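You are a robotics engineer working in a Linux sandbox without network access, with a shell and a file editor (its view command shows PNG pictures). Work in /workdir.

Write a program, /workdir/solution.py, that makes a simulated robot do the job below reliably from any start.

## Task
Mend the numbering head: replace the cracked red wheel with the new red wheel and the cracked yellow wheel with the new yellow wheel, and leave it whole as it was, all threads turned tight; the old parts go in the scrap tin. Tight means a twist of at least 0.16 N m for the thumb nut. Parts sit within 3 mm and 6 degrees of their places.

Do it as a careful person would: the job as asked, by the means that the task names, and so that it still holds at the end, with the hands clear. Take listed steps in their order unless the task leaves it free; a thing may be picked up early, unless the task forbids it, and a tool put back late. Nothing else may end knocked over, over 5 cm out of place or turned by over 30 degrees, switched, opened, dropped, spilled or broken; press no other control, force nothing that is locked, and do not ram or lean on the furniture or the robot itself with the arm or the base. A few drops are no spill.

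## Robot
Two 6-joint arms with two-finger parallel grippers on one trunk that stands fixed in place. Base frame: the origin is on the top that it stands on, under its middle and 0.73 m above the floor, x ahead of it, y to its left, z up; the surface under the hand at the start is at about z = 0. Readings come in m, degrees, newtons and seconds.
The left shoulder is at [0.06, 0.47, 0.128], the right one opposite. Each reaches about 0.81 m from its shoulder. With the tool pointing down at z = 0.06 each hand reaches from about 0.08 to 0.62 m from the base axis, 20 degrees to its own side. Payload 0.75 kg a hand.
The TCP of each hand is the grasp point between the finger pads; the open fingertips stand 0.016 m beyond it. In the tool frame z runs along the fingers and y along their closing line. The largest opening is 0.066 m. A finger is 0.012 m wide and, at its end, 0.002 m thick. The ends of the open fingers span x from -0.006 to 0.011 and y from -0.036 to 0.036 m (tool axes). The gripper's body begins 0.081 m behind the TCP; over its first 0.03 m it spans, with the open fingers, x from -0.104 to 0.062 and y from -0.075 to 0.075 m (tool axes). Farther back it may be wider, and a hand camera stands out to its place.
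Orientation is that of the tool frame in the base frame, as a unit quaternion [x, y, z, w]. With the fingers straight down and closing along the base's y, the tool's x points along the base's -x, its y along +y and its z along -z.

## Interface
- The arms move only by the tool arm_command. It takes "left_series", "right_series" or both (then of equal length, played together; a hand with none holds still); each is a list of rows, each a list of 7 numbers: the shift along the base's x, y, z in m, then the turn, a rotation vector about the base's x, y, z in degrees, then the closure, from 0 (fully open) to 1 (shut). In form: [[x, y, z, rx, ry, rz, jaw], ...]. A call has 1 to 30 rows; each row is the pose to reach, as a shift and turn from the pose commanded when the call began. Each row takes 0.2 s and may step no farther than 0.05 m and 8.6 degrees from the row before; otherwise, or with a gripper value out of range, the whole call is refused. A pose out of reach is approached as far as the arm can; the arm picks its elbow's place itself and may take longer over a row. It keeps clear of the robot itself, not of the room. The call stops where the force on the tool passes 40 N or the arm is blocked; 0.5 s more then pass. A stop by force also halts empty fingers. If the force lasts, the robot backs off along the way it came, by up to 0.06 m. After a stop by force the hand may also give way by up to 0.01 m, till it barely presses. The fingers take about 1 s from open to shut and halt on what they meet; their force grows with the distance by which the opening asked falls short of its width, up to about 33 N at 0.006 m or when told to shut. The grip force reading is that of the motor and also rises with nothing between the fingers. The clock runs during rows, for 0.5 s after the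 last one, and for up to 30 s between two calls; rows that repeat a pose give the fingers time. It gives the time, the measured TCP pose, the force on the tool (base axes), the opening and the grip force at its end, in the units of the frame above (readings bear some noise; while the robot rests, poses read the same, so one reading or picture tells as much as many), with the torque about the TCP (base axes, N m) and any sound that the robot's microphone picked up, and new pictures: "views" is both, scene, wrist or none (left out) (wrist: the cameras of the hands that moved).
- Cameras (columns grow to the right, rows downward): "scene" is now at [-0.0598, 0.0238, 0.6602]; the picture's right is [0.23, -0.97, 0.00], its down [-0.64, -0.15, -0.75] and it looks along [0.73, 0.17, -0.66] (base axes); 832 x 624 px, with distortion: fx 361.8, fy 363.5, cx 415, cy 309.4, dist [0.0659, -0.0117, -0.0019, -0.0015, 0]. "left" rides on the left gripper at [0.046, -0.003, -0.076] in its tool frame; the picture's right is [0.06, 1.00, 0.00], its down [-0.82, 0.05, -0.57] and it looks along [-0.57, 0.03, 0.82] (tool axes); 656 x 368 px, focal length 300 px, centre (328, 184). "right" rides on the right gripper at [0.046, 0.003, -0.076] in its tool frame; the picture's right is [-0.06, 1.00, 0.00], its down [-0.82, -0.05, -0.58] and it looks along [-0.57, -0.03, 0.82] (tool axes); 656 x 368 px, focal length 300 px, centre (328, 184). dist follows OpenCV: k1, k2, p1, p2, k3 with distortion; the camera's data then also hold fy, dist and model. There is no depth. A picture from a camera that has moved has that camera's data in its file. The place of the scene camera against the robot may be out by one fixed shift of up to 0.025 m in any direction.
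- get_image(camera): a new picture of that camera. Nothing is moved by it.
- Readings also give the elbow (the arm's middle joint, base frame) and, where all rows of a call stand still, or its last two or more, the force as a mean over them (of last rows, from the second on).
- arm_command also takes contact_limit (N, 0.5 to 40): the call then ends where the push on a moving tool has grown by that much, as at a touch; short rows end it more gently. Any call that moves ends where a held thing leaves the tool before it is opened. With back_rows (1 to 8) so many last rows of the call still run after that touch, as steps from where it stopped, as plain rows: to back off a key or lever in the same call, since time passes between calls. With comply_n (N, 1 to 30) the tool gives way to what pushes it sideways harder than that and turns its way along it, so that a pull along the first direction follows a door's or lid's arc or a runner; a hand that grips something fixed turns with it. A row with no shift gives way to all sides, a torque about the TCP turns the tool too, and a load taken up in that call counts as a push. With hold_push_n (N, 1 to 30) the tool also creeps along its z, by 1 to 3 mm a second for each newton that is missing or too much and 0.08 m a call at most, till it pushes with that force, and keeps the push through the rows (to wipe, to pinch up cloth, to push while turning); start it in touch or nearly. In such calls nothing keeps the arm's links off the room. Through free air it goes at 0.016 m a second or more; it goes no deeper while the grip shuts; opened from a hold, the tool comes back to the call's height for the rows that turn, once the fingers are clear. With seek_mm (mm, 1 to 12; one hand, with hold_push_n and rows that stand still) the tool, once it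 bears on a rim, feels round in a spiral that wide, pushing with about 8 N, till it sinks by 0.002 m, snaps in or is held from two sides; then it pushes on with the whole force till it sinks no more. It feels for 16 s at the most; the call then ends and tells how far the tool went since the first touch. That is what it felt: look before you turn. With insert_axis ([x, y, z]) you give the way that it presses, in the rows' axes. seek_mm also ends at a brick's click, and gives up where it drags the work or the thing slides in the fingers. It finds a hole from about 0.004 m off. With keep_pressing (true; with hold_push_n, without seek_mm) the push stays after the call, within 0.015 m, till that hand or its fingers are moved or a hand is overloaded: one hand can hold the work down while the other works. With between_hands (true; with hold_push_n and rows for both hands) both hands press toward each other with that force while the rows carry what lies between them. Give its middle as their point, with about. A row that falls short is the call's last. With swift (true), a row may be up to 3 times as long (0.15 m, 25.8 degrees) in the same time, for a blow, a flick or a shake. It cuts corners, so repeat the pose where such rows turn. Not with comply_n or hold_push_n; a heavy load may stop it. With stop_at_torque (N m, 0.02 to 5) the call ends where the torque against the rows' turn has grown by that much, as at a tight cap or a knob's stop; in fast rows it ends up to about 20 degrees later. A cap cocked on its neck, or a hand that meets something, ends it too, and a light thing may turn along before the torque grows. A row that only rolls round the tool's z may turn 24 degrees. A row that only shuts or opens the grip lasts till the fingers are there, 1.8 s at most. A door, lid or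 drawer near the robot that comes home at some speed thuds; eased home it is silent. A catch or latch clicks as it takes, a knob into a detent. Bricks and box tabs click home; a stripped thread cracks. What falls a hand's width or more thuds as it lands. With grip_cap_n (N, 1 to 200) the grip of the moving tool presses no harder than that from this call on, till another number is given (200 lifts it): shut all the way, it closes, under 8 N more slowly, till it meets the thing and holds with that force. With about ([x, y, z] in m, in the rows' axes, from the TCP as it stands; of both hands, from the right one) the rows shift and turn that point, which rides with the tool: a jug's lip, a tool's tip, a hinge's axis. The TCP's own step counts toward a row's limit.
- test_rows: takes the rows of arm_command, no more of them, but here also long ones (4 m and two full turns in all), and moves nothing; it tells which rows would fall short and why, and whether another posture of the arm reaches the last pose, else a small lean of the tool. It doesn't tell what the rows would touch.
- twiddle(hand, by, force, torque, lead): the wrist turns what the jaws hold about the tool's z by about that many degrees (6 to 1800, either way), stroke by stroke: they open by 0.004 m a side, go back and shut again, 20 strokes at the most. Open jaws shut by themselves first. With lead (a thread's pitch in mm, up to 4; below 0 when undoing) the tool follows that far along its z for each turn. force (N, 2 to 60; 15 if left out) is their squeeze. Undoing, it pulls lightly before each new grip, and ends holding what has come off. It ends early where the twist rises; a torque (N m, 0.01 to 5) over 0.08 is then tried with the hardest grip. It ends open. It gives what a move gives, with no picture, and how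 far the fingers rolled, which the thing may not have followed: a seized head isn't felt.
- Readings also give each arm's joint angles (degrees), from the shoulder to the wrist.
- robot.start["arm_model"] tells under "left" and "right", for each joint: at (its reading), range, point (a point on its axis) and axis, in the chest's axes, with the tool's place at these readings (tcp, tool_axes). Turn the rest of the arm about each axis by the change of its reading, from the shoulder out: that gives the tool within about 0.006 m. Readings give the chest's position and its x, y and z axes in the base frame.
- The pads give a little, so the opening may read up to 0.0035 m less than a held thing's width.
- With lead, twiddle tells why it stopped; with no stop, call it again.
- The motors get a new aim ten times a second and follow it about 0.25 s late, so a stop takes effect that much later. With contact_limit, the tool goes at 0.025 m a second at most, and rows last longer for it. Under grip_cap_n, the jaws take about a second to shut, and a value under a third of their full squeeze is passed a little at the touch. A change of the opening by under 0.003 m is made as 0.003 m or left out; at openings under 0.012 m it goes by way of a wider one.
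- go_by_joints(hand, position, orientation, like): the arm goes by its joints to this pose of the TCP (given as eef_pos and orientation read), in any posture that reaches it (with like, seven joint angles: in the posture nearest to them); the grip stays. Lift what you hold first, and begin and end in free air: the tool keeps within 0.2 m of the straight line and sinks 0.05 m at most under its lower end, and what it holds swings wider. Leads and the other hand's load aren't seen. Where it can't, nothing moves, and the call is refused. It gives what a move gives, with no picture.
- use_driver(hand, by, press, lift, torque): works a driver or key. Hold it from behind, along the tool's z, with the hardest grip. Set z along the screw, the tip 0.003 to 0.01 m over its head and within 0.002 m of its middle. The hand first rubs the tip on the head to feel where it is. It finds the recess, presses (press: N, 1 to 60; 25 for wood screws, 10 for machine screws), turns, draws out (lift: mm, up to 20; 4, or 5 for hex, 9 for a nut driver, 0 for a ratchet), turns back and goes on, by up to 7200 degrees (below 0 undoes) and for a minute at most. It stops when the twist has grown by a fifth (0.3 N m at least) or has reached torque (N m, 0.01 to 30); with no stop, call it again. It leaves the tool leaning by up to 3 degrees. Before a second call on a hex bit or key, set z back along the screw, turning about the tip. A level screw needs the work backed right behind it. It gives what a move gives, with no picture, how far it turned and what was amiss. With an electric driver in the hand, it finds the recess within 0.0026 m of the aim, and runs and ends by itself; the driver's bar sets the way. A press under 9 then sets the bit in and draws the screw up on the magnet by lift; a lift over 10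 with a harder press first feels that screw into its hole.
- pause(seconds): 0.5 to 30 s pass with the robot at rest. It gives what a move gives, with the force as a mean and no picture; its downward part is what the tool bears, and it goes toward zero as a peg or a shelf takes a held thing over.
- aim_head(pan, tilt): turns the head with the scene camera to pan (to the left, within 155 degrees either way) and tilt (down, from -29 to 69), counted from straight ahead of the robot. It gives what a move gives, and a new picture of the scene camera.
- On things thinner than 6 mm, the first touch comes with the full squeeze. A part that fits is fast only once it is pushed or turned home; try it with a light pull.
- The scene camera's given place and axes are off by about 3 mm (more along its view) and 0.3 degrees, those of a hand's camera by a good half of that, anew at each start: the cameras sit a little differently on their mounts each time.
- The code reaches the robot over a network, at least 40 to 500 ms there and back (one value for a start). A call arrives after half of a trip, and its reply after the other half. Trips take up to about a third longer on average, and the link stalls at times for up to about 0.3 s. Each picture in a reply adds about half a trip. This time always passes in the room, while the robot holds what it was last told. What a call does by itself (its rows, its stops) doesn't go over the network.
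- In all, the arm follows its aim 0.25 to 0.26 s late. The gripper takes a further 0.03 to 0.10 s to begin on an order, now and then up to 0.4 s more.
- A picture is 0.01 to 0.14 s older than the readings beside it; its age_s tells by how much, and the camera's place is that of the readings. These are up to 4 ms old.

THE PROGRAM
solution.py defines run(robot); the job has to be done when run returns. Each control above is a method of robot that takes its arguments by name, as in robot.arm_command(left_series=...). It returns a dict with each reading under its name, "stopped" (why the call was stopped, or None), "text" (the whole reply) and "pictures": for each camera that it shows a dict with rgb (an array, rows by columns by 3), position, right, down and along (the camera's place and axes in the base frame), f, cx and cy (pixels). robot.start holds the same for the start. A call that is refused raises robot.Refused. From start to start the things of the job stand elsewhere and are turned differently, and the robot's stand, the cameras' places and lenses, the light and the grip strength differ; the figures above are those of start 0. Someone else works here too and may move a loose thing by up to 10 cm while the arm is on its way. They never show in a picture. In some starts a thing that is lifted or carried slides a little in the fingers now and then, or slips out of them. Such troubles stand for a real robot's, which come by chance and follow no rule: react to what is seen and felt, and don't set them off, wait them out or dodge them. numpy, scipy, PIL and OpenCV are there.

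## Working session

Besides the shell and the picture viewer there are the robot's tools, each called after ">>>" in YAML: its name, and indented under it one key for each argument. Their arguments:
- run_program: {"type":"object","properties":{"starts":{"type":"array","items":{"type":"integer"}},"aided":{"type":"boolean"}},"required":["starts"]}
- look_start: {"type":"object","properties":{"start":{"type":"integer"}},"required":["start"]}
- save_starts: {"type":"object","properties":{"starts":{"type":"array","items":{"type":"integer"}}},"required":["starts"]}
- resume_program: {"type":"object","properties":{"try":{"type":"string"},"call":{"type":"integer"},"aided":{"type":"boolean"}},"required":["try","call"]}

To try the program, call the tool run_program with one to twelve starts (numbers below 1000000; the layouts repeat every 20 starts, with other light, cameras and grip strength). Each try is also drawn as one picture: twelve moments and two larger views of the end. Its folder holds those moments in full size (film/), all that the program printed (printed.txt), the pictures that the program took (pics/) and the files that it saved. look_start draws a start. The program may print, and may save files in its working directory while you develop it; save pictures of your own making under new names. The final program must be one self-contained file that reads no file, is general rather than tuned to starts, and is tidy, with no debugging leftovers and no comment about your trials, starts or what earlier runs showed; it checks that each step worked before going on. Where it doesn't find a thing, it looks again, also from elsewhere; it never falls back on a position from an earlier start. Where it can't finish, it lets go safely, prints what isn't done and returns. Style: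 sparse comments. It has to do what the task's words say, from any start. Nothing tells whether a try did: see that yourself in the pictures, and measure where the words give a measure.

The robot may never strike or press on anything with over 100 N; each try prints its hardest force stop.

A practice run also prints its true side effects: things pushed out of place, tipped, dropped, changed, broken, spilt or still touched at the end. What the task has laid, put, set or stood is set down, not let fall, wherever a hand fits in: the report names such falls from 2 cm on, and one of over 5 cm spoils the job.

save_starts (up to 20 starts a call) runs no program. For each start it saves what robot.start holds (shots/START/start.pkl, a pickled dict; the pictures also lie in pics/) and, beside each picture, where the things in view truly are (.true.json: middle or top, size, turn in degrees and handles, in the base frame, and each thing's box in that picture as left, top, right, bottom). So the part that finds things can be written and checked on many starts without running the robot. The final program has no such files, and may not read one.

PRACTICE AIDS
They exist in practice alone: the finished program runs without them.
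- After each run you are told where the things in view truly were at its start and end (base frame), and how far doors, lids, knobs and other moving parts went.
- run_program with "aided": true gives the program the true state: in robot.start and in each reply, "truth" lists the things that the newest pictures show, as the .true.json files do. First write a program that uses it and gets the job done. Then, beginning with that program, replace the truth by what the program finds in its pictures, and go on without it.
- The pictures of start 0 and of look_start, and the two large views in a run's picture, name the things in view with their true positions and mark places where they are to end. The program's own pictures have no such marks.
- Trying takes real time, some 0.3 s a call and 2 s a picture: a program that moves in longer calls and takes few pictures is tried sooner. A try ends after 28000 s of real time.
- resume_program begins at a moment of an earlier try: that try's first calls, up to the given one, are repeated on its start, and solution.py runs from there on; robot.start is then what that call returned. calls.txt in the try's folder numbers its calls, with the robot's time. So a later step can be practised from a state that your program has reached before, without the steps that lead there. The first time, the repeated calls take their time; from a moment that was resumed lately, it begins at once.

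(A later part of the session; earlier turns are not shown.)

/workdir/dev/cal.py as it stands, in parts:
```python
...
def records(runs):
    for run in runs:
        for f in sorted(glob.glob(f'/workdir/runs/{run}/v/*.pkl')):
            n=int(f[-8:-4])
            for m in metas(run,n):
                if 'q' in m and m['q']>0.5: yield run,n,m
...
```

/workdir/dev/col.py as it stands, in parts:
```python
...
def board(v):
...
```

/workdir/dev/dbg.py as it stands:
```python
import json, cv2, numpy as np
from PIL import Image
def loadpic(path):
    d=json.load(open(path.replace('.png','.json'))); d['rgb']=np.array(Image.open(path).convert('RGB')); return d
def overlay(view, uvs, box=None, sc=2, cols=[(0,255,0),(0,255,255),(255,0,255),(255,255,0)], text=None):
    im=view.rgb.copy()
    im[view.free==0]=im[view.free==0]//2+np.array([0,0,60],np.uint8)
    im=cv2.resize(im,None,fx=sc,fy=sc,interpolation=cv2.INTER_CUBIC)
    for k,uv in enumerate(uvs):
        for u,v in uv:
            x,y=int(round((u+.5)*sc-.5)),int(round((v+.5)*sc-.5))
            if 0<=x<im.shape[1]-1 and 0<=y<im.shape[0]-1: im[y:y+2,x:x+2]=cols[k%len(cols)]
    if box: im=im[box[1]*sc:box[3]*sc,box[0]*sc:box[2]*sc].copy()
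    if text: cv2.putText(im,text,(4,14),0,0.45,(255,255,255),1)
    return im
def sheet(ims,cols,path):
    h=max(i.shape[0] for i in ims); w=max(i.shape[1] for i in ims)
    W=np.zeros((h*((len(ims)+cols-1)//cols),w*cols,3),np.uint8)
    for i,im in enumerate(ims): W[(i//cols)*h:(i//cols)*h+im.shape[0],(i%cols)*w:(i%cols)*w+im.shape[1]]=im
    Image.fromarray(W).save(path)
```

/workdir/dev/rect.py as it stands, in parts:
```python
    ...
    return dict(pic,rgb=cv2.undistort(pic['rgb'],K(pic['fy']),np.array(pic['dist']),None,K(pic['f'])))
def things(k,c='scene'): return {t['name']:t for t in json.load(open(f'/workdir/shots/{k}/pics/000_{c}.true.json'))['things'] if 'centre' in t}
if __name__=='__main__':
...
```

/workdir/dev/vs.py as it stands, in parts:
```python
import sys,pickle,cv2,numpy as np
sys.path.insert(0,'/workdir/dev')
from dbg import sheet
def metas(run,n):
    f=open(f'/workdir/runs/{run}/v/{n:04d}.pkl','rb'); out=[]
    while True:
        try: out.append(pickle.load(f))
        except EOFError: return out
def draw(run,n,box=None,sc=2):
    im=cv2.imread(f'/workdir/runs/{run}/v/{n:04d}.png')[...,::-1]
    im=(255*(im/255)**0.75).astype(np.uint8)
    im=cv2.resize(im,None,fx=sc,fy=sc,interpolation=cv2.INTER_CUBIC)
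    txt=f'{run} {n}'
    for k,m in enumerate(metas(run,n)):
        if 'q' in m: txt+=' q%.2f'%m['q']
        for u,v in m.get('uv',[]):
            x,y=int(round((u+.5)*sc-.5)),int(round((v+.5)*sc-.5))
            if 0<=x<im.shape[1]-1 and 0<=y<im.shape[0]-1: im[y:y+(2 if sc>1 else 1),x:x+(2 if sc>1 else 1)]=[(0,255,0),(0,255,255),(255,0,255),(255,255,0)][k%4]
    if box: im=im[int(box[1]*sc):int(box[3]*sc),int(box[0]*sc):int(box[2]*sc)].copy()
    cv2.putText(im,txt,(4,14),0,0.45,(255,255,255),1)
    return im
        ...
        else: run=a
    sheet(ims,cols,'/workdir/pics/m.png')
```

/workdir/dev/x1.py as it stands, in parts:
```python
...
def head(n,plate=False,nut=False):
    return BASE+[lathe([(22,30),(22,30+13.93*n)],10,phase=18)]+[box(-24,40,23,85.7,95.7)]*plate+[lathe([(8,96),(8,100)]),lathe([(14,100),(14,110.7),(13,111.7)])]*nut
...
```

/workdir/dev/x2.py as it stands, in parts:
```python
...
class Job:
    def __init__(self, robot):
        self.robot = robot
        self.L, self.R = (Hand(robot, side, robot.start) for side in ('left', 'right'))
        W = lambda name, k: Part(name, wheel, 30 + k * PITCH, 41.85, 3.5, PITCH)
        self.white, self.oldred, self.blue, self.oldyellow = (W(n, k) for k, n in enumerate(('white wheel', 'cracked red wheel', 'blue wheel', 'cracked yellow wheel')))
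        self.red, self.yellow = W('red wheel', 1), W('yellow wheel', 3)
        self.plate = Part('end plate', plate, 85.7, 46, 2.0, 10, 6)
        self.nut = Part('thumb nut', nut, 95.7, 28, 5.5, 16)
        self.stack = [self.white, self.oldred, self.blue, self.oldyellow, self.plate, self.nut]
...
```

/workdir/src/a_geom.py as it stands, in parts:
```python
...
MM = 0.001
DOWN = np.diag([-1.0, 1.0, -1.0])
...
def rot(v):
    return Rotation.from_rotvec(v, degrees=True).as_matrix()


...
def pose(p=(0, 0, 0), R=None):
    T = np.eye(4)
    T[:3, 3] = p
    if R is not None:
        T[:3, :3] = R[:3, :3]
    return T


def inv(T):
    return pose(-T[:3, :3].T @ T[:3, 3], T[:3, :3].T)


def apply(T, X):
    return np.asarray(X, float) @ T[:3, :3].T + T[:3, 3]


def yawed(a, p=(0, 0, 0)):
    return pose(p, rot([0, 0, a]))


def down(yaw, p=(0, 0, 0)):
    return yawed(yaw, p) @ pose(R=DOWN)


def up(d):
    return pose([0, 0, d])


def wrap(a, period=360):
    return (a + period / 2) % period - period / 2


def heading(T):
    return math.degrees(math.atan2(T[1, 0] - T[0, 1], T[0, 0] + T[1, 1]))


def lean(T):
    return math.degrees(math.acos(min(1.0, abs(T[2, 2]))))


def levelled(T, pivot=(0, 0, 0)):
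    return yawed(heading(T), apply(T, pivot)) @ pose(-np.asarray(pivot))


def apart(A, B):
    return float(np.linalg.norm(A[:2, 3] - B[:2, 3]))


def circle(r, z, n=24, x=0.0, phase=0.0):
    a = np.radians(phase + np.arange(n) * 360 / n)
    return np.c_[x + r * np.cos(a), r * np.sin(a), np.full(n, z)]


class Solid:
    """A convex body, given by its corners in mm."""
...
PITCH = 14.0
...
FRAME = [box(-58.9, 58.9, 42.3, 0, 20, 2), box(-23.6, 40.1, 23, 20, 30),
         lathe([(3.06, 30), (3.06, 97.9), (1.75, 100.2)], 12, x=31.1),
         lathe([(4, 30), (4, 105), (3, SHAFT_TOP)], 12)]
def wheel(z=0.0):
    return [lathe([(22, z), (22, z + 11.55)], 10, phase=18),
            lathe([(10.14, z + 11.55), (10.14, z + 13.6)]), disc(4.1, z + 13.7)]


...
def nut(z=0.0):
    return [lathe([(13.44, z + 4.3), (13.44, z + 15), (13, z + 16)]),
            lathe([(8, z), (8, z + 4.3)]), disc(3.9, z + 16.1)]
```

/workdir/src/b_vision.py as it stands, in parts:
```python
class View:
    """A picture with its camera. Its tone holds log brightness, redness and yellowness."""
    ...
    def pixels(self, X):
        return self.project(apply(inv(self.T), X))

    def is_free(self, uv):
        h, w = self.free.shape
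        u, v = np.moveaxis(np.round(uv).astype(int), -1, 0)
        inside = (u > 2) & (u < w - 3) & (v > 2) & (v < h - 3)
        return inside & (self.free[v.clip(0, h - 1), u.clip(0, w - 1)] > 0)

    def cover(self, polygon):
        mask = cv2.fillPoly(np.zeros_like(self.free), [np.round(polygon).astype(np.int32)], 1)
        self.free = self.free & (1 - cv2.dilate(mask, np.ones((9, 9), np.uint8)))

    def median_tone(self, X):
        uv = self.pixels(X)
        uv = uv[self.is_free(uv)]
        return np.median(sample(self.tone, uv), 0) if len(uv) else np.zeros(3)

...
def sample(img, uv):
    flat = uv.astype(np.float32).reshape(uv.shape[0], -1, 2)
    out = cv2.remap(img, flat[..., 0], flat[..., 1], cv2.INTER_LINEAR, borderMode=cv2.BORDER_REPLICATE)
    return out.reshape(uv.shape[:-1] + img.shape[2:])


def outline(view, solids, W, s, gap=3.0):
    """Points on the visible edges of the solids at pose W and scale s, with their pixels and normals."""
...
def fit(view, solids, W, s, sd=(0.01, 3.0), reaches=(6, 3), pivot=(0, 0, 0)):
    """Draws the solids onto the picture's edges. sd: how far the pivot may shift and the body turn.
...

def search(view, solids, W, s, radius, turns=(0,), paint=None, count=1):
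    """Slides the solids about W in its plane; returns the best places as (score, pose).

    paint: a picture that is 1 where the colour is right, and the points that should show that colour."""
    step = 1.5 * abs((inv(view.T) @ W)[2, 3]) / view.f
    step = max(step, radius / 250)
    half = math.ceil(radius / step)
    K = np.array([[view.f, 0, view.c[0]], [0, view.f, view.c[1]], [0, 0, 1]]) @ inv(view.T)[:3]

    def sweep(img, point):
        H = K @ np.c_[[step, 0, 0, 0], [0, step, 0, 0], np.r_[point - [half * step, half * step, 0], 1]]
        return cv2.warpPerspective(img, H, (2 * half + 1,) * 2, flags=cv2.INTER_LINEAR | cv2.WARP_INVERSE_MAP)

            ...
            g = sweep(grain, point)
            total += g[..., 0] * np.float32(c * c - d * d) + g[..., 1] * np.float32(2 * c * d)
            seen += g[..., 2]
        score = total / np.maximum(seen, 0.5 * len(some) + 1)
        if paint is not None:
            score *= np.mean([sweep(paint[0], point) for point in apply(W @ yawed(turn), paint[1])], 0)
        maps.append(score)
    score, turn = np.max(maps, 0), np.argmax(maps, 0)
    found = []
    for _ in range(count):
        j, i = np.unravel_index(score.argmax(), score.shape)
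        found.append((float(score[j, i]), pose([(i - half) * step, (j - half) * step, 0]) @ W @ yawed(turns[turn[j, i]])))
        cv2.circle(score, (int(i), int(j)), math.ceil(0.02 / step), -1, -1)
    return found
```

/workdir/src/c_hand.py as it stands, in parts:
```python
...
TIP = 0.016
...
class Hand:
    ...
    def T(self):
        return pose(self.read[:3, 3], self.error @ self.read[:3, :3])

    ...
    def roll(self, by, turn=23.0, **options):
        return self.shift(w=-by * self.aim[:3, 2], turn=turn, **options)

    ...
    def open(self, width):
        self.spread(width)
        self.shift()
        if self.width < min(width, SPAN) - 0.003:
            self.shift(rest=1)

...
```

```bash
cd /workdir; grep -h "REAL\|mount" runs/013_*/log.txt; cat > dev/lib.py <<'E'
import sys,pickle,glob,json,os,time
sys.path.insert(0,'/workdir/dev')
from dbg import sheet
for _f in sorted(glob.glob('/workdir/src/[a-y]_*.py')): exec(compile(open(_f).read(),_f,'exec'))
np.set_printoptions(precision=2,suppress=True,linewidth=200)
def log(*a): pass
def trace(*a,**k): pass
def keep(*a,**k): pass
def tell(*a): pass
def show(T): return None if T is None else [round(float(v),1) for v in (*T[:3,3]*1000,*np.degrees(T[:2,2]),heading(T if T[2,2]>0 else T[:3,:3]@DOWN))]
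def metas(run,n):
    f=open(f'/workdir/runs/{run}/v/{n:04d}.pkl','rb'); out=[]
    while True:
        try: out.append(pickle.load(f))
        except EOFError: return out
def load(run,n,m):
    v=View(dict(m['pic'],rgb=cv2.imread(f'/workdir/runs/{run}/v/{n:04d}.png')[...,::-1].copy()))
    v.free=cv2.imdecode(m['free'],0); v.T=m['T']; v.n=n; v.run=run; return v
def records(pat):
    for d in sorted(glob.glob('/workdir/runs/'+pat)):
        run=os.path.basename(d)
        for f in sorted(glob.glob(d+'/v/*.pkl')):
            n=int(f[-8:-4])
            for m in metas(run,n): yield run,n,m
def truth(run): return pickle.load(open(f'/workdir/runs/{run}/truth.pkl','rb'))
def things(k,c='scene'): return {t['name']:t for t in json.load(open(f'/workdir/shots/{k}/pics/000_{c}.true.json'))['things'] if 'tilt' in t}
def draw(v,items=(),text='',sc=1,box=None):
    im=cv2.resize((255*(v.rgb/255)**0.75).astype(np.uint8),None,fx=sc,fy=sc,interpolation=cv2.INTER_CUBIC)
    for k,it in enumerate(items):
        uv=it if isinstance(it,np.ndarray) else outline(v,*it)[1]
        for u,w in uv[v.is_free(uv)]:
            x,y=int(round((u+.5)*sc-.5)),int(round((w+.5)*sc-.5)); d=2 if sc>1 else 1
            im[y:y+d,x:x+d]=[(0,255,0),(0,255,255),(255,0,255),(255,255,0)][k%4]
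    if box is not None:
        b=(np.array(box)*sc).astype(int).clip(0); im=im[b[1]:b[3],b[0]:b[2]].copy()
    cv2.putText(im,text,(4,14),0,0.45,(255,255,255),1); return im
def save(ims,cols): sheet(ims,cols,'/workdir/pics/m.png')
E
cat > /tmp/a.py <<'E'
exec(open('/workdir/dev/lib.py').read())
ims=[]
for run,n,m in records('013_start12'):
    if m['name'] in('head far','head a','red wheel top'): continue
    v=load(run,n,m); ims.append(draw(v,text=m['name'],sc=1,box=(60,130,716,498) if m['name']=='scene' else None))
ims=[cv2.resize(i,None,fx=.8,fy=.8,interpolation=cv2.INTER_AREA) for i in ims]
save(ims,3)
E
python3 /tmp/a.py && echo ok
```

```text
mount left [ 1.55 -0.   -2.83] 0.126
mount left [-0.06 -0.06  0.21] 0.112
mount right [ 0.38 -0.47 -1.26] 0.251
REAL 39.478 CPU 0.494 07:13:16
mount left [-4.09  1.25  2.34] 0.137
mount left [-0.04 -0.07 -0.03] 0.154
mount right [-1.13  0.15  0.54] 0.245
REAL 49.661 CPU 0.492 07:13:27
mount left [-0.38  1.69 -3.23] 0.207
mount left [-0.03 -0.03  0.11] 0.202
mount right [-0.76 -1.17 -0.13] 0.179
REAL 31.519 CPU 0.385 07:13:52
mount left [-0.07  1.52  0.1 ] 0.087
mount left [-0.08 -0.08 -0.05] 0.173
mount right [-2.48 -1.33  1.84] 0.245
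REAL 36.934 CPU 0.422 07:13:15
mount left [-1.17  1.65 -1.25] 0.169
mount left [-0.08 -0.02  0.3 ] 0.208
mount right [ 0.01 -2.38 -1.55] 0.098
REAL 40.985 CPU 0.513 07:13:18
mount left [ 1.05  0.33 -3.18] 0.125
mount left [ 0.04  0.01 -0.1 ] 0.151
mount right [ 2.82 -1.61 -1.17] 0.161
REAL 29.848 CPU 0.381 07:13:47
ok
```

View /workdir/pics/m.png

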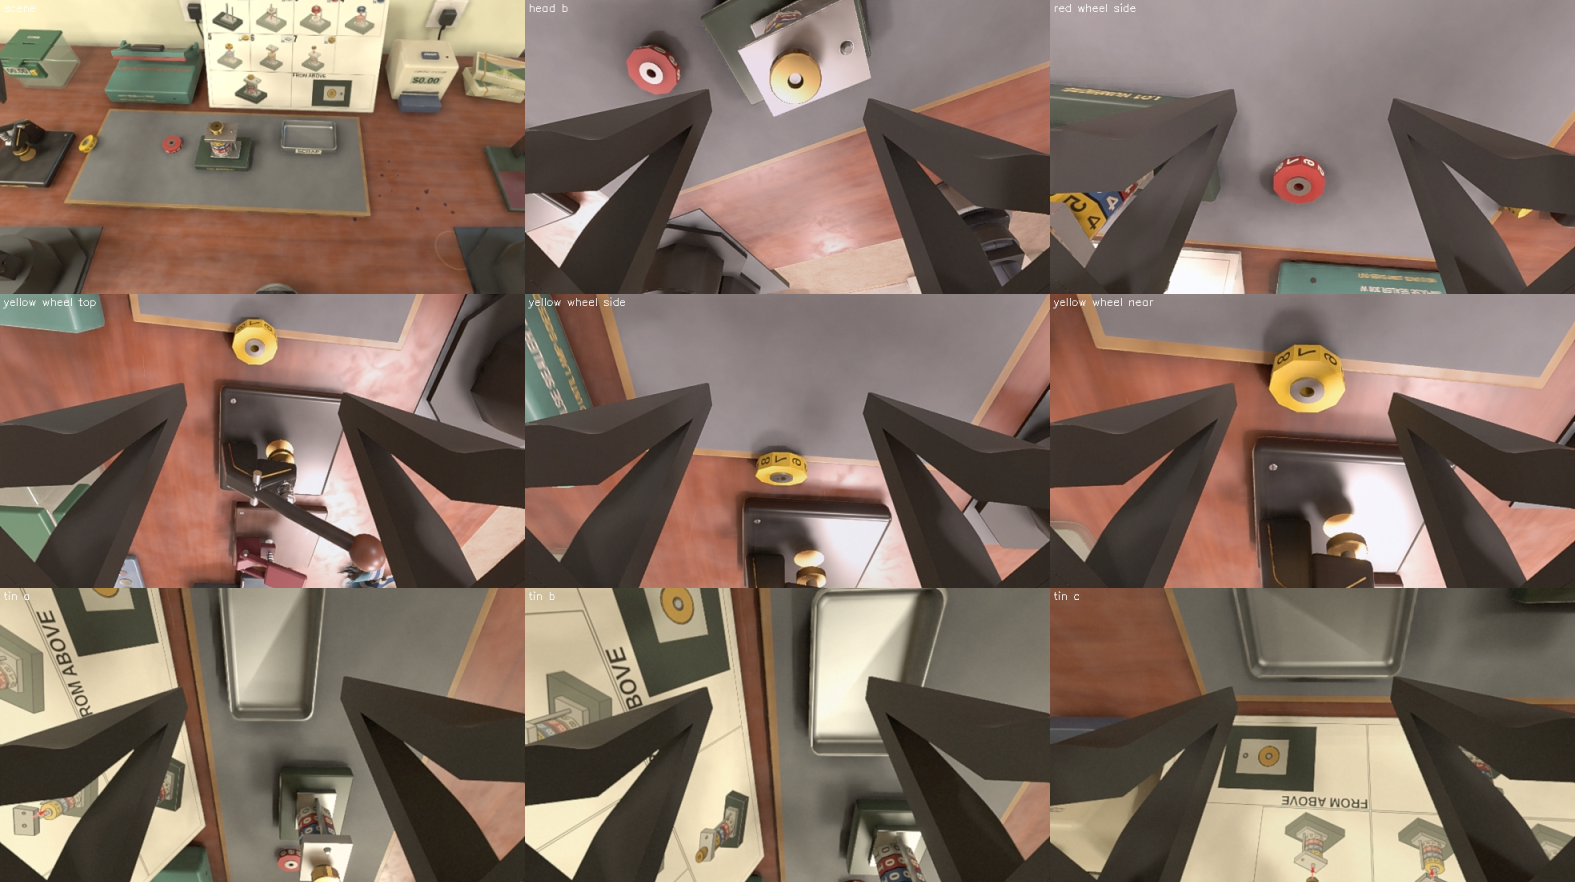

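```bash
cd /workdir; cat > /tmp/a.py <<'E'
exec(open('/workdir/dev/lib.py').read())
S={}
def add(n,c): S.setdefault(n,[]).append([c[0],math.degrees(math.atan2(c[2],c[1])),np.hypot(*c[1:])])
g=np.mgrid[-.32:.32:60j,-.11:.11:24j,0:1].reshape(3,-1).T
for run,n,m in records('013_*'):
    t=truth(run); v=load(run,n,m); z0=t['white wheel']['foot_top_z'][0]-.029
    B=yawed(t['end plate']['yaw'],[*t['thumb nut']['centre'][:2],z0]); ref=v.median_tone(apply(B,g)); s=t['end plate']['size'][0]/.0637
    for name,sol,z,r in(('red wheel',wheel(),.011,.016),('yellow wheel',wheel(),.011,.016),('thumb nut',nut(),.015,.008)):
        if m['name'].startswith(name) or m['name']=='scene' or (name[0]=='t' and m['name'][:4]=='head'):
            if t[name]['tilt']>3: continue
            W=yawed(t[name]['yaw'],[*t[name]['centre'][:2],t[name]['foot_top_z'][0]])
            sc,W=search(v,sol,W,s,.035)[0]
            add(name+(' scene' if m['name']=='scene' else ''),v.median_tone(apply(W,circle(r,z)))-ref); S[name+(' scene' if m['name']=='scene' else '')][-1].append(sc)
for run in('012_start0','012_start1'):
    names={}; cur=None
    for l in open(f'/workdir/runs/{run}/log.txt'):
        if l.startswith('=='): cur=l[3:].strip()
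        if l.split()[:1]==['track']: names[int(l.split()[1])]=cur
    t=things(int(run[-1])); B=yawed(t['end plate']['yaw'],[*t['thumb nut']['centre'][:2],.008])
    for _,n,m in records(run):
        if len(m['solids'])==3 and n in names and names[n].split()[0] in('set','pick'):
            v=load(run,n,m); W=v.T@m['fit']; ref=v.median_tone(apply(B,g)); k=' '.join(names[n].split()[-2:])
            add(k+' 12',v.median_tone(apply(W,circle(.008 if 'nut' in k else .016,.012)))-ref)
for n,v in S.items(): print(n,len(v),np.mean(v,0),np.min(v,0),np.max(v,0))
ims=[]
for run,n,m in records('013_*'):
    if 'side' in m['name']:
        t=truth(run); name=m['name'][:-5]; v=load(run,n,m); s=t['end plate']['size'][0]/.0637
        if t[name]['tilt']>3: continue
        W=yawed(t[name]['yaw'],[*t[name]['centre'][:2],t[name]['foot_top_z'][0]])
        sc,W=search(v,wheel(),W,s,.035)[0]; W,q=fit(v,wheel(),W,s,sd=(.01,(2,2,6)))
        print(run,name,'%.2f %.2f'%(sc,q),show(W),t[name]['centre'],t[name]['yaw'])
        u,z=np.meshgrid(np.linspace(-6.8,6.8,54),np.linspace(11.55,0,46)); row=[]
        for d in range(10):
            F=W@yawed(36*(d+1)); P=apply(F,np.dstack([0*u+20.92,u,z])*MM*s); e=v.T[:3,3]-P[20,20]
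            row.append(sample(v.rgb,v.pixels(P))*np.uint8(F[:3,0]@e/np.linalg.norm(e)>.15))
        ims.append(np.hstack(row))
save([cv2.resize(i,None,fx=1.5,fy=1.5) for i in ims],1)
E
python3 /tmp/a.py && echo ok
```

```text
red wheel scene 6 [-0.18 19.06  1.31  0.75] [-0.36 12.32  1.17  0.73] [-0.09 39.23  1.43  0.81]
thumb nut scene 6 [-0.64 62.22  0.83  0.56] [-0.88 57.59  0.7   0.52] [-0.52 70.67  1.    0.6 ]
thumb nut 18 [-0.33 66.92  0.76  0.83] [-0.82 58.79  0.49  0.76] [ 0.49 80.12  0.87  0.88]
red wheel 12 [-0.25 20.27  1.31  0.85] [-0.81 12.63  1.05  0.78] [ 0.04 31.88  1.5   0.92]
yellow wheel scene 3 [ 0.12 70.17  0.96  0.72] [-0.01 67.15  0.85  0.7 ] [ 0.21 72.43  1.07  0.74]
yellow wheel 9 [ 0.15 71.5   0.94  0.84] [-0.08 65.26  0.67  0.72] [ 0.31 76.44  1.13  0.91]
thumb nut 12 2 [-0.46 62.1   0.76] [-0.62 55.42  0.75] [-0.31 68.78  0.76]
end plate 12 5 [-0.02 62.61  0.05] [-0.23 52.24  0.04] [ 0.14 68.49  0.08]
yellow wheel 12 5 [-0.09 81.48  1.51] [-0.25 74.7   1.34] [ 0.27 84.37  1.59]
blue wheel 12 8 [  -0.23 -128.1     0.7 ] [  -0.33 -135.19    0.62] [   0.05 -120.94    0.77]
red wheel 12 8 [-0.45 26.94  1.52] [-0.67 13.91  1.45] [-0.23 40.1   1.64]
013_start12 red wheel 0.82 0.77 [365.8, 248.4, 13.7, -1.3, 0.3, -93.4] [0.364, 0.254, 0.016] -92.0
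013_start13 red wheel 0.80 0.75 [397.2, 317.5, 9.9, -0.5, -1.2, -150.2] [0.393, 0.311, 0.014] -150.0
013_start15 red wheel 0.78 0.75 [377.2, 274.6, 5.1, -0.8, -1.4, 24.8] [0.373, 0.278, 0.008] 26.0
013_start15 yellow wheel 0.72 0.83 [445.0, 429.6, 8.3, -0.2, -2.3, -169.2] [0.437, 0.427, 0.008] -167.0
013_start2 red wheel 0.84 0.72 [292.3, 219.9, 4.3, 0.9, 0.3, -120.7] [0.299, 0.217, 0.012] -121.0
013_start3 red wheel 0.81 0.73 [343.8, 92.6, 5.4, -0.2, 0.9, -133.8] [0.346, 0.096, 0.012] -132.0
013_start3 yellow wheel 0.83 0.74 [410.6, 283.5, 3.5, 0.6, 0.4, 16.2] [0.41, 0.283, 0.012] 18.0
013_start6 red wheel 0.81 0.74 [359.5, 324.0, 5.2, 1.3, 2.4, 49.7] [0.366, 0.329, 0.014] 49.0
013_start6 yellow wheel 0.77 0.81 [350.3, 434.3, -0.2, 0.3, 2.5, 66.4] [0.358, 0.442, 0.014] 65.0
ok
```

View /workdir/pics/m.png

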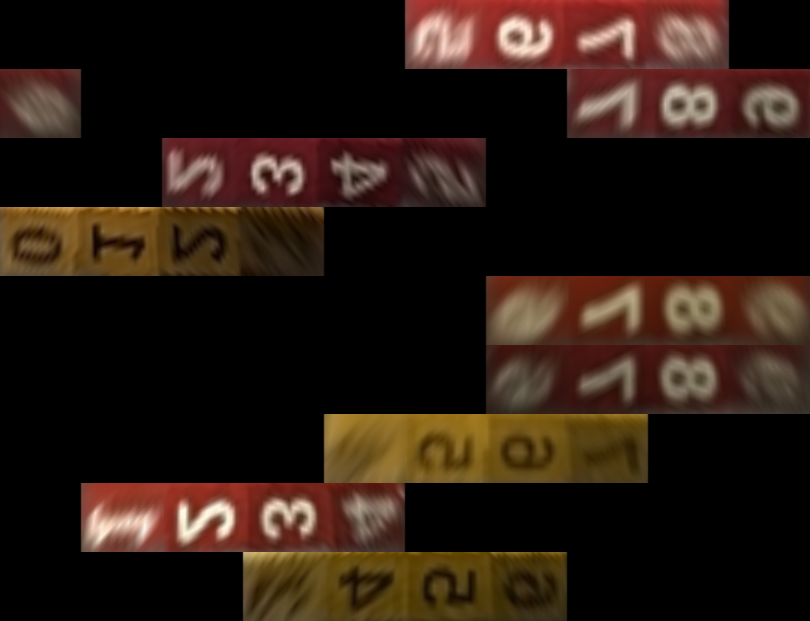

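```bash
cd /workdir; grep -h -i "twiddle" runs/*/printed.txt runs/*/log.txt | cut -c1-420 | head -8; grep -ho "stopped in row.*" runs/*/log.txt | sed 's/row [0-9]*//; s/[0-9.]\+/N/g; s/{.*//' | sort | uniq -c | sort -rn | cut -c1-330 | head
```

```text
    104 stopped in  (left hand): the force on the tool passed its limit at N N (the readings are from after the stop); the commanded pose is now the measured one 
     26 stopped in  (left hand): the force on the tool changed by as much as was asked; the commanded pose now lies on the row's line, as far along as the tool got 
     14 stopped in  (left hand): the arm was blocked; the commanded pose is now the measured one 
      8 stopped in  (left hand): the torque grew by the amount asked; the commanded pose is now the measured one 
      4 stopped in  (left hand): the held thing left the tool; the commanded pose is now the measured one 
      3 stopped in  (left hand): it sank and bears again, or is held from two sides; the commanded pose is now the measured one 
```

```bash
cd /workdir; grep -l twiddle runs/*/calls.txt; cat > src/d_bench.py <<'E'


RED, YELLOW, BLUE, BRASS = (25, 0.6), (75, 0.5), (-128, 0.3), (67, 0.3)


class Part:
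    """A part of the head. colour is its hue and least saturation against the baize; lengths are design mm."""

    def __init__(self, name, shape, seat, colour=None, cracked=False):
        self.name, self.shape, self.seat, self.colour, self.cracked = name, shape, seat, colour, cracked
        self.solids = shape()
        # Width between the pads, the fingertips' height and place, points on the top face, grips, symmetry.
        self.width, self.tips, self.x, self.face, self.grips, self.period = {
            wheel: (41.85, 4.0, 0, circle(16, 11.5, 10), range(-162, 180, 36), 36),
            plate: (46, 2.5, 6, circle(14, 10, 10), (180, 0), 360),
            nut: (26.9, 5.5, 0, circle(8.5, 16, 10), range(-150, 181, 30), 1)}[shape]
        self.level, self.turn = seat, 0.0
        self.at = None
        self.oriented = True

    def grip(self, yaw, s):
        return down(yaw, [self.x * MM * s, 0, self.tips * MM + TIP])


def tin(length, width):
    def rim(inset, z):
        corner = circle(11 - inset, z, 16)
        return np.vstack([corner + [i * (length / 2 - 11), j * (width / 2 - 11), 0] for i in (-1, 1) for j in (-1, 1)])
    return [Solid(np.vstack([rim(0, 21), rim(3, 0)])), Solid(np.vstack([rim(4.5, 21.1), [[0, 0, 21.05]]]))]


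def flattened(W):
    """A wheel that leans on something is taken as if it lay flat, a little lower."""
    return up(-0.003 * (lean(W) > 12)) @ levelled(W, [0, 0, 0.006])


def glyph(digit):
    img = cv2.putText(np.zeros((120, 120), np.uint8), str(digit), (20, 100), cv2.FONT_HERSHEY_SIMPLEX, 3.5, 255, 10)
    if digit == 1:
        cv2.line(img, (38, 100), (80, 100), 255, 10)
    x, y, w, h = cv2.boundingRect(img)
    img = cv2.resize(img[y:y + h, x:x + w], (26, 37), interpolation=cv2.INTER_AREA)
    return cv2.GaussianBlur(np.pad(img, 4).astype(np.float32), (0, 0), 1.5)


def read_digits(view, W, s):
    """The wheel's pose with its 9 toward x, how well the digits match, and the lead over the next reading."""
    u, z = np.mgrid[6.7:-6.8:-0.25, 0:11.6:0.25]
    glyphs = [glyph(digit) for digit in range(10)]
    score, total = np.zeros(10), 1e-6
    for face in range(10):
        F = W @ yawed(36 * (face + 1))
        X = apply(F, np.dstack([0 * u + 20.9, u, z]) * MM * s)
        eye, uv = view.T[:3, 3] - X.mean((0, 1)), view.pixels(X)
        weight = F[:3, 0] @ eye / np.linalg.norm(eye) - 0.15
        if weight > 0 and view.is_free(uv).all():
            bright = sample(view.rgb, uv)[..., :2].mean(2).astype(np.float32)
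            middle = np.median(bright[5:-5, 5:-5])
            ink = bright * np.sign(np.mean((bright[5:-5, 5:-5] - middle) ** 3))
            match = [cv2.matchTemplate(ink, g, cv2.TM_CCOEFF_NORMED).max() for g in glyphs]
            score += weight * np.roll(match, -face)
            total += weight
    second, best = np.sort(score / total)[-2:]
    return W @ yawed(-36 * score.argmax()), best, best - second


def crack_share(view, W, s):
    """The share of a wheel's face that lies on thin dark lines."""
    x, y = np.mgrid[-22:22:0.33, -22:22:0.33]
    uv = view.pixels(apply(W, np.dstack([x, y, 0 * x + 11.55]) * MM * s))
    red = sample(view.rgb, uv)[..., 0].copy()
    face = (np.abs(np.hypot(x, y) - 15.8) < 3) & view.is_free(uv)
    return float(((red < 0.85 * cv2.medianBlur(red, 13) - 3) & face).sum() / (face.sum() + 1))


class Bench:
    """What lies where, and how to tell it in a picture."""

    def __init__(self):
        self.s = 0.96
        self.white = Part('white wheel', wheel, 30)
        self.old_red = Part('cracked red wheel', wheel, 30 + PITCH, RED, cracked=True)
        self.blue = Part('blue wheel', wheel, 30 + 2 * PITCH, BLUE)
        self.old_yellow = Part('cracked yellow wheel', wheel, 30 + 3 * PITCH, YELLOW, cracked=True)
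        self.plate = Part('end plate', plate, 85.3)
        self.nut = Part('thumb nut', nut, 95.3, BRASS)
        self.red = Part('red wheel', wheel, self.old_red.seat, RED)
        self.yellow = Part('yellow wheel', wheel, self.old_yellow.seat, YELLOW)
        self.red.oriented = self.yellow.oriented = False
        self.stack = [self.white, self.old_red, self.blue, self.old_yellow, self.plate, self.nut]
        self.parts = self.stack + [self.red, self.yellow]
        self.board = self.half = self.head = self.tin = None
        self.tin_solids = tin(128, 86)

    def on_shaft(self, level, turn=0.0):
        return self.head @ yawed(turn, [0, 0, level * MM * self.s])

    def on_board(self, xy, yaw=0.0):
        return yawed(yaw, [xy[0], xy[1], self.head[2, 3]])

    def head_solids(self, without=None):
        return FRAME + [solid for part in self.stack if part is not without for solid in part.shape(part.level)]

    def board_points(self, margin, step):
        x, y = (np.arange(margin - half, half - margin, step) for half in self.half)
        return apply(self.board, [[a, b, 0] for a in x for b in y])

    def in_tin(self, W):
        half = self.tin_solids[0].points.max(0)[:2]
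        return self.tin is not None and bool((np.abs((inv(self.tin) @ W)[:2, 3]) < half).all())

    def clearance(self, points, without=None):
        """The least distance of each set of points from the things on the board and from the room around it."""
        things = [(self.head, self.s, FRAME)] + [(self.tin, 1, self.tin_solids[:1])]
        things += [(self.on_shaft(part.level) if part in self.stack else part.at, self.s, part.solids[:1])
                   for part in self.parts if part is not without]
        gap = 0.13 - (np.abs(apply(inv(self.board), points)[..., :2]) - self.half).max(-1)
        for W, s, solids in things:
            if W is not None:
                local = apply(inv(W), points)
                for solid in solids:
                    out = np.maximum(solid.points.min(0) * s - local, local - solid.points.max(0) * s)
                    gap = np.minimum(gap, np.linalg.norm(out.clip(0), axis=-1) + out.max(-1).clip(max=0))
        return gap.min(-1)

    def paint(self, view, part):
        """A picture that is 1 where the view has the part's colour."""
        if part.colour is None:
            return np.ones(view.free.shape, np.float32)
        _, red, yellow = cv2.split((view.tone - view.median_tone(self.board_points(0.02, 0.015))).astype(np.float32))
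        hue, least = part.colour
        off = np.abs(wrap(np.degrees(np.arctan2(yellow, red)) - hue))
        return ((30 - off) / 10).clip(0, 1) * (2 * np.hypot(red, yellow) / least - 1).clip(0, 1)

    def find_board(self, view):
        x, y = np.mgrid[0.08:0.62:0.002, -0.7:0.7:0.002]
        tone = cv2.GaussianBlur(sample(view.tone, view.pixels(np.dstack([x, y, 0 * x + 0.006]))), (0, 0), 1)
        warm, near = tone[..., 1] + tone[..., 2], (abs(x - 0.33) < 0.15) & (abs(y) < 0.55)
        off = tone - np.median(tone[near & (warm < np.percentile(warm[near], 40))], 0)
        grey = (np.hypot(off[..., 1], off[..., 2]) < 0.11) & (abs(off[..., 0]) < 0.6)
        grey = cv2.morphologyEx(grey.astype(np.uint8), cv2.MORPH_OPEN, np.ones((9, 9), np.uint8))
        count, label, stats, _ = cv2.connectedComponentsWithStats(grey)
        if count < 2 or stats[1:, 4].max() < 12000:
            return False
        baize = label == 1 + stats[1:, 4].argmax()
        middle, size, yaw = cv2.minAreaRect(np.c_[x[baize], y[baize]].astype(np.float32) * 1000)
        self.board = yawed(yaw + 90 * (size[0] < size[1]), [middle[0] * MM, middle[1] * MM, 0.006])
        self.half = np.sort(size)[::-1] * MM / 2 + 0.008
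        return True

    def places(self, view, part, near, radius):
        """Likely places of a loose part in a picture, the likeliest first."""
        others = [other.at for other in self.parts if other is not part and other.cracked and other.at is not None]
        found = search(view, part.solids, levelled(near), self.s, radius, range(0, part.period, 12),
                       (self.paint(view, part), part.face * MM * self.s), count=4)
        log('  places', part.name, [(round(a, 2), show(W)[:2]) for a, W in found])
        return [W for score, W in found if score > 0.15 and all(apart(W, other) > 0.025 for other in others)]

    def recognise(self, view, part, near, radius):
        """The pose of a loose part in a hand's picture, or None."""
        paint = self.paint(view, part)
        for guess in self.places(view, part, near, radius):
            fits = [fit(view, part.solids, guess @ yawed(a), self.s, (0.015, (2, 2, 8)), (8, 4, 2)) for a in (-6, 6)]
            if part.shape is wheel:
                for a in range(0, 360, 30):
                    tipped = guess @ up(0.006) @ pose(R=rot(rot([0, 0, a]) @ [28, 0, 0])) @ yawed(a * 0.4, [0, 0, -0.006])
                    W, q = fit(view, part.solids, tipped, self.s, (0.01, 10), (8, 4, 2))
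                    fits.append((W, q - 0.03))
            W, q = max(fits, key=lambda pair: pair[1])
            coloured = sample(paint, view.pixels(apply(W, part.face * MM * self.s))).mean()
            trace(view, part.name, part.solids, W, self.s, q, near=near)
            if q > 0.55 and coloured > 0.5 and -0.03 < W[2, 3] - self.head[2, 3] < 0.05:
                return W
        return None

    def measure_tin(self, view, radius, turns):
        """Finds the tin near its last place and learns its size."""
        start = search(view, self.tin_solids, self.tin, 1, radius, turns)[0][1]
        sizes = [tin(length, width) for length in (120, 128, 136) for width in (80, 86, 92)]
        (W, q), solids = max(((fit(view, solids, start, 1, ((0.01, 0.01, 0.003), (1, 1, 4))), solids)
                              for solids in sizes), key=lambda pair: pair[0][1])
        trace(view, 'tin', solids, W, 1, q)
        if q > 0.45 and apart(W, self.head) > 0.08:
            self.tin, self.tin_solids = levelled(W), solids
            return True
        return False
E
cat > dev/t1.py <<'E'
exec(open('/workdir/dev/lib.py').read())
def scene(v,t,tag):
    b=Bench(); t0=time.time(); assert b.find_board(v)
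    c=t['thumb nut']['centre']; yaw=t['end plate']['yaw']
    f=search(v,b.head_solids(),b.board,b.s,0.2,[a+k for a in(0,180) for k in(-8,0,8)],count=2); b.head=W=f[0][1]
    off=W[:2,3]-c[:2]; o=[tag,'B',(b.board[:2,3]-W[:2,3])*1000,b.half*1000,'H %.2f %.2f'%(f[0][0],f[1][0]),off*1000,'%.0f'%wrap(heading(W)-yaw)]
    f=[x for x in search(v,b.tin_solids,W,1,0.35,(-8,0,8),count=12) if apart(x[1],W)>.09]
    f=[f[0]]+[x for x in f if apart(x[1],f[0][1])>.1][:1]
    o+=['T',np.array([x[0] for x in f]),(inv(W)@f[0][1])[:2,3]*1000]
    for p in(b.red,b.yellow):
        f=search(v,p.solids,W,b.s,0.45,(0,),(b.paint(v,p),p.face*MM*b.s),count=2)
        o+=[p.name[0],np.array([x[0] for x in f])]+(['%.0f'%(np.linalg.norm(f[0][1][:2,3]-off-t[p.name]['centre'][:2])*1000)] if p.name in t else[])
    print(*[(x.round(2) if abs(x).max()<1 else x.round().astype(int)).tolist() if isinstance(x,np.ndarray) else x for x in o],'%.1fs'%(time.time()-t0))
for run,n,m in records('013_*'):
    if m['name']=='scene': scene(load(run,n,m),truth(run),run[4:])
for k in range(0,40,2):
    st=pickle.load(open(f'/workdir/shots/{k}/start.pkl','rb')); t=things(k)
    if 'thumb nut' in t: scene(View(st['pictures']['scene']),t,k)
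E
python3 dev/t1.py | sed 's/, / /g'
```

```text
runs/009_start1/calls.txt
start12 B [-3 -3] [327 132] H 0.52 0.25 [0 18] -0 T [0.57 0.57] [-183 215] r [0.77 0.22] 3 y [0.44 0.4] 6 0.4s
start13 B [0.0 0.0] [323 124] H 0.53 0.23 [18 -10] -0 T [0.6 0.59] [-286 219] r [0.73 0.25] 3 y [0.46 0.41] 308 0.4s
start15 B [0.0 0.0] [326 123] H 0.52 0.25 [7 -16] -0 T [0.6 0.58] [-280 215] r [0.73 0.23] 2 y [0.65 0.37] 3 0.4s
start2 B [0.0 0.0] [325 130] H 0.49 0.27 [-11 -13] 0 T [0.57 0.57] [240 189] r [0.74 0.16] 5 y [0.47 0.37] 338 0.4s
start3 B [0.0 0.0] [333 126] H 0.57 0.30 [-12 11] -0 T [0.62 0.59] [-281 216] r [0.77 0.21] 2 y [0.69 0.45] 2 0.4s
start6 B [0.0 0.0] [329 131] H 0.54 0.26 [-8 6] -0 T [0.54 0.54] [205 220] r [0.73 0.17] 2 y [0.7 0.34] 2 0.4s
0 B [0.0 0.0] [345 131] H 0.57 0.23 [-7 9] -0 T [0.56 0.47] [204 51] r [0.78 0.26] 2 y [0.68 0.45] 3 0.5s
2 B [0.0 0.0] [325 129] H 0.48 0.28 [-13 -13] 0 T [0.58 0.57] [-275 214] r [0.73 0.17] 6 y [0.44 0.38] 339 0.4s
4 B [-4 0] [329 128] H 0.44 0.25 [7 16] -0 T [0.51 0.5] [197 51] r [0.66 0.2] 1 y [0.63 0.33] 5 0.3s
6 B [0.0 0.0] [329 131] H 0.51 0.21 [-9 6] -0 T [0.58 0.54] [-285 216] r [0.75 0.16] 1 y [0.73 0.34] 2 0.4s
8 B [-3 -3] [348 125] H 0.46 0.25 [9 -7] -0 T [0.64 0.55] [217 50] r [0.7 0.28] 2 y [0.72 0.52] 2 0.5s
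10 B [0.0 0.0] [344 129] H 0.50 0.28 [5 -10] -0 T [0.51 0.49] [266 196] r [0.73 0.18] 2 y [0.65 0.25] 2 0.3s
12 B [-3 -3] [327 132] H 0.49 0.26 [3 17] -1 T [0.61 0.56] [-282 214] r [0.75 0.24] 2 y [0.47 0.45] 319 0.5s
14 B [0.0 0.0] [333 122] H 0.53 0.26 [19 13] -0 T [0.6 0.55] [200 54] r [0.75 0.24] 1 y [0.72 0.34] 2 0.4s
16 B [0.0 0.0] [343 130] H 0.50 0.22 [2 14] -0 T [0.6 0.52] [196 162] r [0.67 0.22] 2 y [0.67 0.4] 3 0.3s
18 B [0.0 0.0] [337 125] H 0.54 0.27 [6 -5] 0 T [0.64 0.6] [201 53] r [0.73 0.22] 1 y [0.67 0.46] 3 0.4s
20 B [0.0 0.0] [346 132] H 0.51 0.25 [-6 8] -0 T [0.57 0.56] [209 50] r [0.74 0.24] 3 y [0.71 0.4] 3 0.4s
22 B [0 -3] [329 131] H 0.49 0.26 [-7 -16] -0 T [0.6 0.54] [-274 212] r [0.77 0.22] 4 y [0.4 0.33] 4 0.5s
24 B [-3 -3] [331 130] H 0.48 0.22 [25 0] 0 T [0.54 0.51] [202 52] r [0.7 0.23] 2 y [0.68 0.54] 3 0.4s
26 B [18 -4] [326 146] H 0.47 0.29 [-18 7] -0 T [0.55 0.51] [-186 210] r [0.7 0.13] 5 y [0.64 0.47] 6 0.4s
28 B [-3 0] [346 124] H 0.47 0.26 [26 0] -0 T [0.59 0.59] [-225 332] r [0.69 0.23] 2 y [0.66 0.52] 6 0.5s
30 B [0 -3] [346 129] H 0.59 0.26 [4 -11] -0 T [0.61 0.57] [-279 217] r [0.75 0.19] 2 y [0.7 0.52] 1 0.5s
32 B [-3 0] [324 131] H 0.53 0.28 [-7 -4] -1 T [0.6 0.58] [182 168] r [0.78 0.21] 3 y [0.51 0.39] 5 0.5s
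34 B [0.0 0.0] [331 121] H 0.55 0.26 [-12 5] 0 T [0.58 0.53] [197 52] r [0.74 0.27] 1 y [0.7 0.42] 4 0.5s
36 B [0.0 0.0] [345 131] H 0.52 0.23 [-12 -3] 0 T [0.55 0.54] [-290 219] r [0.73 0.19] 2 y [0.68 0.48] 5 0.3s
38 B [0.0 0.0] [342 127] H 0.50 0.28 [-6 -5] 0 T [0.6 0.53] [-289 222] r [0.71 0.17] 3 y [0.69 0.34] 4 0.3s
```

```bash
cd /workdir; python3 - <<'E'
import re
def sub(f,a,b):
    s=open(f).read(); assert s.count(a)==1,(f,a,s.count(a)); open(f,'w').write(s.replace(a,b))
f='src/b_vision.py'
sub(f,"paint=None, count=1):","paint=None, favour=None, count=1):")
sub(f,'''should show that colour."""''','''should show that colour.
    favour: gives a weight to each place."""''')
sub(f,'''    found = []
''','''    y, x = np.mgrid[-half:half + 1, -half:half + 1] * step
    shifts = np.dstack([x, y, 0 * x])
    if favour is not None:
        score *= favour(W[:3, 3] + shifts)
    found = []
''')
sub(f,"pose([(i - half) * step, (j - half) * step, 0])","pose(shifts[j, i])")
f='src/d_bench.py'
sub(f,'''    def in_tin(''','''    def beyond(self, points):
        """How far points lie outside the board."""
        return (np.abs(apply(inv(self.board), points)[..., :2]) - self.half).max(-1)

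    def blank(self, view, solids, W):
        """Takes solids out of what is searched in a picture."""
        uv = view.pixels(apply(W, np.vstack([solid.points for solid in solids]) * self.s))
        view.cover(cv2.convexHull(uv.clip(-9000, 9000).astype(np.float32))[:, 0])

    def in_tin(''')
sub(f,"gap = 0.13 - (np.abs(apply(inv(self.board), points)[..., :2]) - self.half).max(-1)","gap = 0.13 - self.beyond(points)")
sub(f,'''        found = search(view, part.solids, levelled(near), self.s, radius, range(0, part.period, 12),
                       (self.paint(view, part), part.face * MM * self.s), count=4)
''','''        for other in self.stack:
            self.blank(view, other.solids, self.on_shaft(other.level))
        found = search(view, part.solids, levelled(near), self.s, radius, range(0, part.period, 12),
                       (self.paint(view, part), part.face * MM * self.s),
                       lambda points: np.interp(self.beyond(points), (0.015, 0.06), (1, 0.5)), count=4)
''')
sub(f,'''        start = search(view, self.tin_solids, self.tin, 1, radius, turns)[0][1]
''','''        def favour(points):
            return (self.beyond(points) < -0.025) & (np.linalg.norm(points - self.head[:3, 3], axis=-1) > 0.09)

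        self.blank(view, self.head_solids(), self.head)
        found = search(view, self.tin_solids, self.tin, 1, radius, turns, favour=favour, count=4)
        log('  places tin', [(round(a, 2), show(W)[:2]) for a, W in found])
        start = found[0][1]
''')
sub(f,"if q > 0.45 and apart(W, self.head) > 0.08:","if q > 0.45:")
E
cat > dev/t1.py <<'E'
exec(open('/workdir/dev/lib.py').read())
O=[];ims=[]
def log(*a): O.append([x[0] for x in a[-1]])
def trace(v,name,solids,W,s,q,**k):
    O.append('q%.2f'%q); u,w=v.pixels(W[:3,3])
    ims.append(draw(v,[(solids,W,s)],'%.2f'%q,3,(u-55,w-40,u+55,w+34)) if v.f>330 else cv2.resize(draw(v,[(solids,W,s)],'%.2f'%q,2,(160,0,560,270)),(330,222),interpolation=cv2.INTER_AREA))
def out(o): print(*[(x.round(2) if abs(x).max()<1 else x.round().astype(int)).tolist() if isinstance(x,np.ndarray) else x for x in o]); O.clear()
def scene(v,t,tag):
    b=Bench(); assert b.find_board(v); c=t['thumb nut']['centre']
    b.head=b.tin=W=search(v,b.head_solids(),b.board,b.s,0.2,[a+k for a in(0,180) for k in(-8,0,8)])[0][1]
    off=W[:2,3]-c[:2]; O.append(tag)
    for p in(b.yellow,):
        f=b.places(v,p,W,.45)
        if p.name in t: O.append('%.0f'%(np.linalg.norm(f[0][:2,3]-off-t[p.name]['centre'][:2])*1000))
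    b.measure_tin(v,.35,(-8,0,8)); O.extend([(inv(W)@b.tin)[:2,3]*1000,b.tin_solids[0].points.max(0)[:2]*2000])
    if 'scrap tin' in t: O.extend([np.array(t['scrap tin']['size'])*1000,(b.tin[:2,3]-off-t['scrap tin']['centre'][:2])*1000])
    out(O); b.tin=pose([*-off,0])@b.tin; b.head=pose([*-off,0])@b.head; b.board=pose([*-off,0])@b.board; return b
for run,n,m in records('013_*'):
    if m['name']=='scene': b=scene(load(run,n,m),truth(run),run[4:])
    if m['name'][:3]=='tin':
        O.append('   '); b.measure_tin(load(run,n,m),.12,(-6,0,6)); O.extend([(b.tin[:2,3]-truth(run)['scrap tin']['centre'][:2])*1000,b.tin_solids[0].points.max(0)[:2]*2000]); out(O)
for k in range(0,40,3):
    st=pickle.load(open(f'/workdir/shots/{k}/start.pkl','rb')); t=things(k)
    if 'thumb nut' in t: scene(View(st['pictures']['scene']),t,k)
save(ims[:16],4)
E
python3 dev/t1.py | sed 's/, / /g'
```

```text
start12 [0.44 0.1 0.1 0.08] 6 [0.57 0.48 0.45 0.42] q0.80 [200 53] [128 86] [129 84 24] [-2 -4]
    [0.71 0.64 0.46 0.38] q0.71 [-11 17] [128 80]
    [0.63 0.48 0.44 0.38] q0.52 [2 1] [128 80]
    [0.69 0.38 0.33 0.3] q0.66 [-4 9] [128 80]
start13 [0.42 0.18 0.14 0.09] 1 [0.59 0.5 0.49 0.47] q0.77 [195 52] [120 86] [125 81 21] [-1 -1]
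    [0.65 0.44 0.42 0.36] q0.75 [3 1] [120 80]
    [0.7 0.51 0.4 0.33] q0.72 [4 -10] [120 80]
    [0.66 0.37 0.34 0.33] q0.70 [-6 2] [120 92]
start15 [0.68 0.15 0.12 0.12] 3 [0.58 0.52 0.5 0.48] q0.81 [197 46] [128 80]
start2 [0.43 0.2 0.19 0.18] 5 [0.54 0.47 0.45 0.45] q0.80 [195 47] [120 80]
start3 [0.69 0.12 0.11 0.08] 2 [0.59 0.46 0.45 0.45] q0.79 [201 46] [128 80] [133 92 22] [-8 2]
    [0.76 0.53 0.53 0.45] q0.67 [3 -4] [136 86]
    [0.65 0.5 0.46 0.42] q0.72 [5 -9] [136 80]
    [0.72 0.41 0.38 0.34] q0.77 [-2 3] [136 80]
start6 [0.72 0.17 0.13 0.09] 1 [0.51 0.47 0.43 0.42] q0.78 [201 47] [128 80]
0 [0.68 0.14 0.14 0.07] 3 [0.56 0.45 0.45 0.43] q0.77 [207 50] [120 80] [121 89 22] [-4 0]
3 [0.68 0.13 0.11 0.08] 2 [0.61 0.5 0.47 0.47] q0.80 [199 45] [128 80] [133 92 22] [-8 4]
6 [0.73 0.22 0.12 0.12] 2 [0.51 0.46 0.44 0.41] q0.75 [201 47] [128 80]
9 [0.68 0.14 0.11 0.11] 1 [0.57 0.45 0.41 0.4] q0.78 [197 41] [120 80] [125 90 20] [-12 1]
12 [0.45 0.11 0.09 0.09] 6 [0.56 0.42 0.4 0.4] q0.76 [200 53] [128 86] [129 84 24] [-2 -4]
15 [0.66 0.14 0.13 0.13] 1 [0.53 0.51 0.45 0.44] q0.78 [196 46] [128 80]
18 [0.67 0.12 0.12 0.07] 3 [0.64 0.46 0.45 0.44] q0.78 [202 52] [120 86]
21 [0.63 0.28 0.26 0.23] 1 [0.54 0.54 0.45 0.45] q0.60 [-60 66] [136 86]
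24 [0.68 0.15 0.09 0.07] 3 [0.54 0.51 0.45 0.44] q0.72 [203 51] [120 86] [125 82 21] [-3 -7]
27 [0.68 0.19 0.09 0.08] 5 [0.59 0.5 0.48 0.43] q0.78 [194 51] [120 80]
30 [0.71 0.17 0.16 0.16] 1 [0.57 0.48 0.44 0.42] q0.74 [214 51] [136 80]
33 [0.49 0.15 0.12 0.1] 3 [0.53 0.46 0.44 0.43] q0.75 [192 50] [120 80] [125 81 21] [-2 2]
36 [0.71 0.07 0.07 0.07] 2 [0.54 0.49 0.47 0.41] q0.78 [210 50] [128 80]
39 [0.68 0.25 0.23 0.22] 1 [0.47 0.47 0.46 0.45] q0.51 [10 -98] [136 80] [137 80 21] [-147 196]
```

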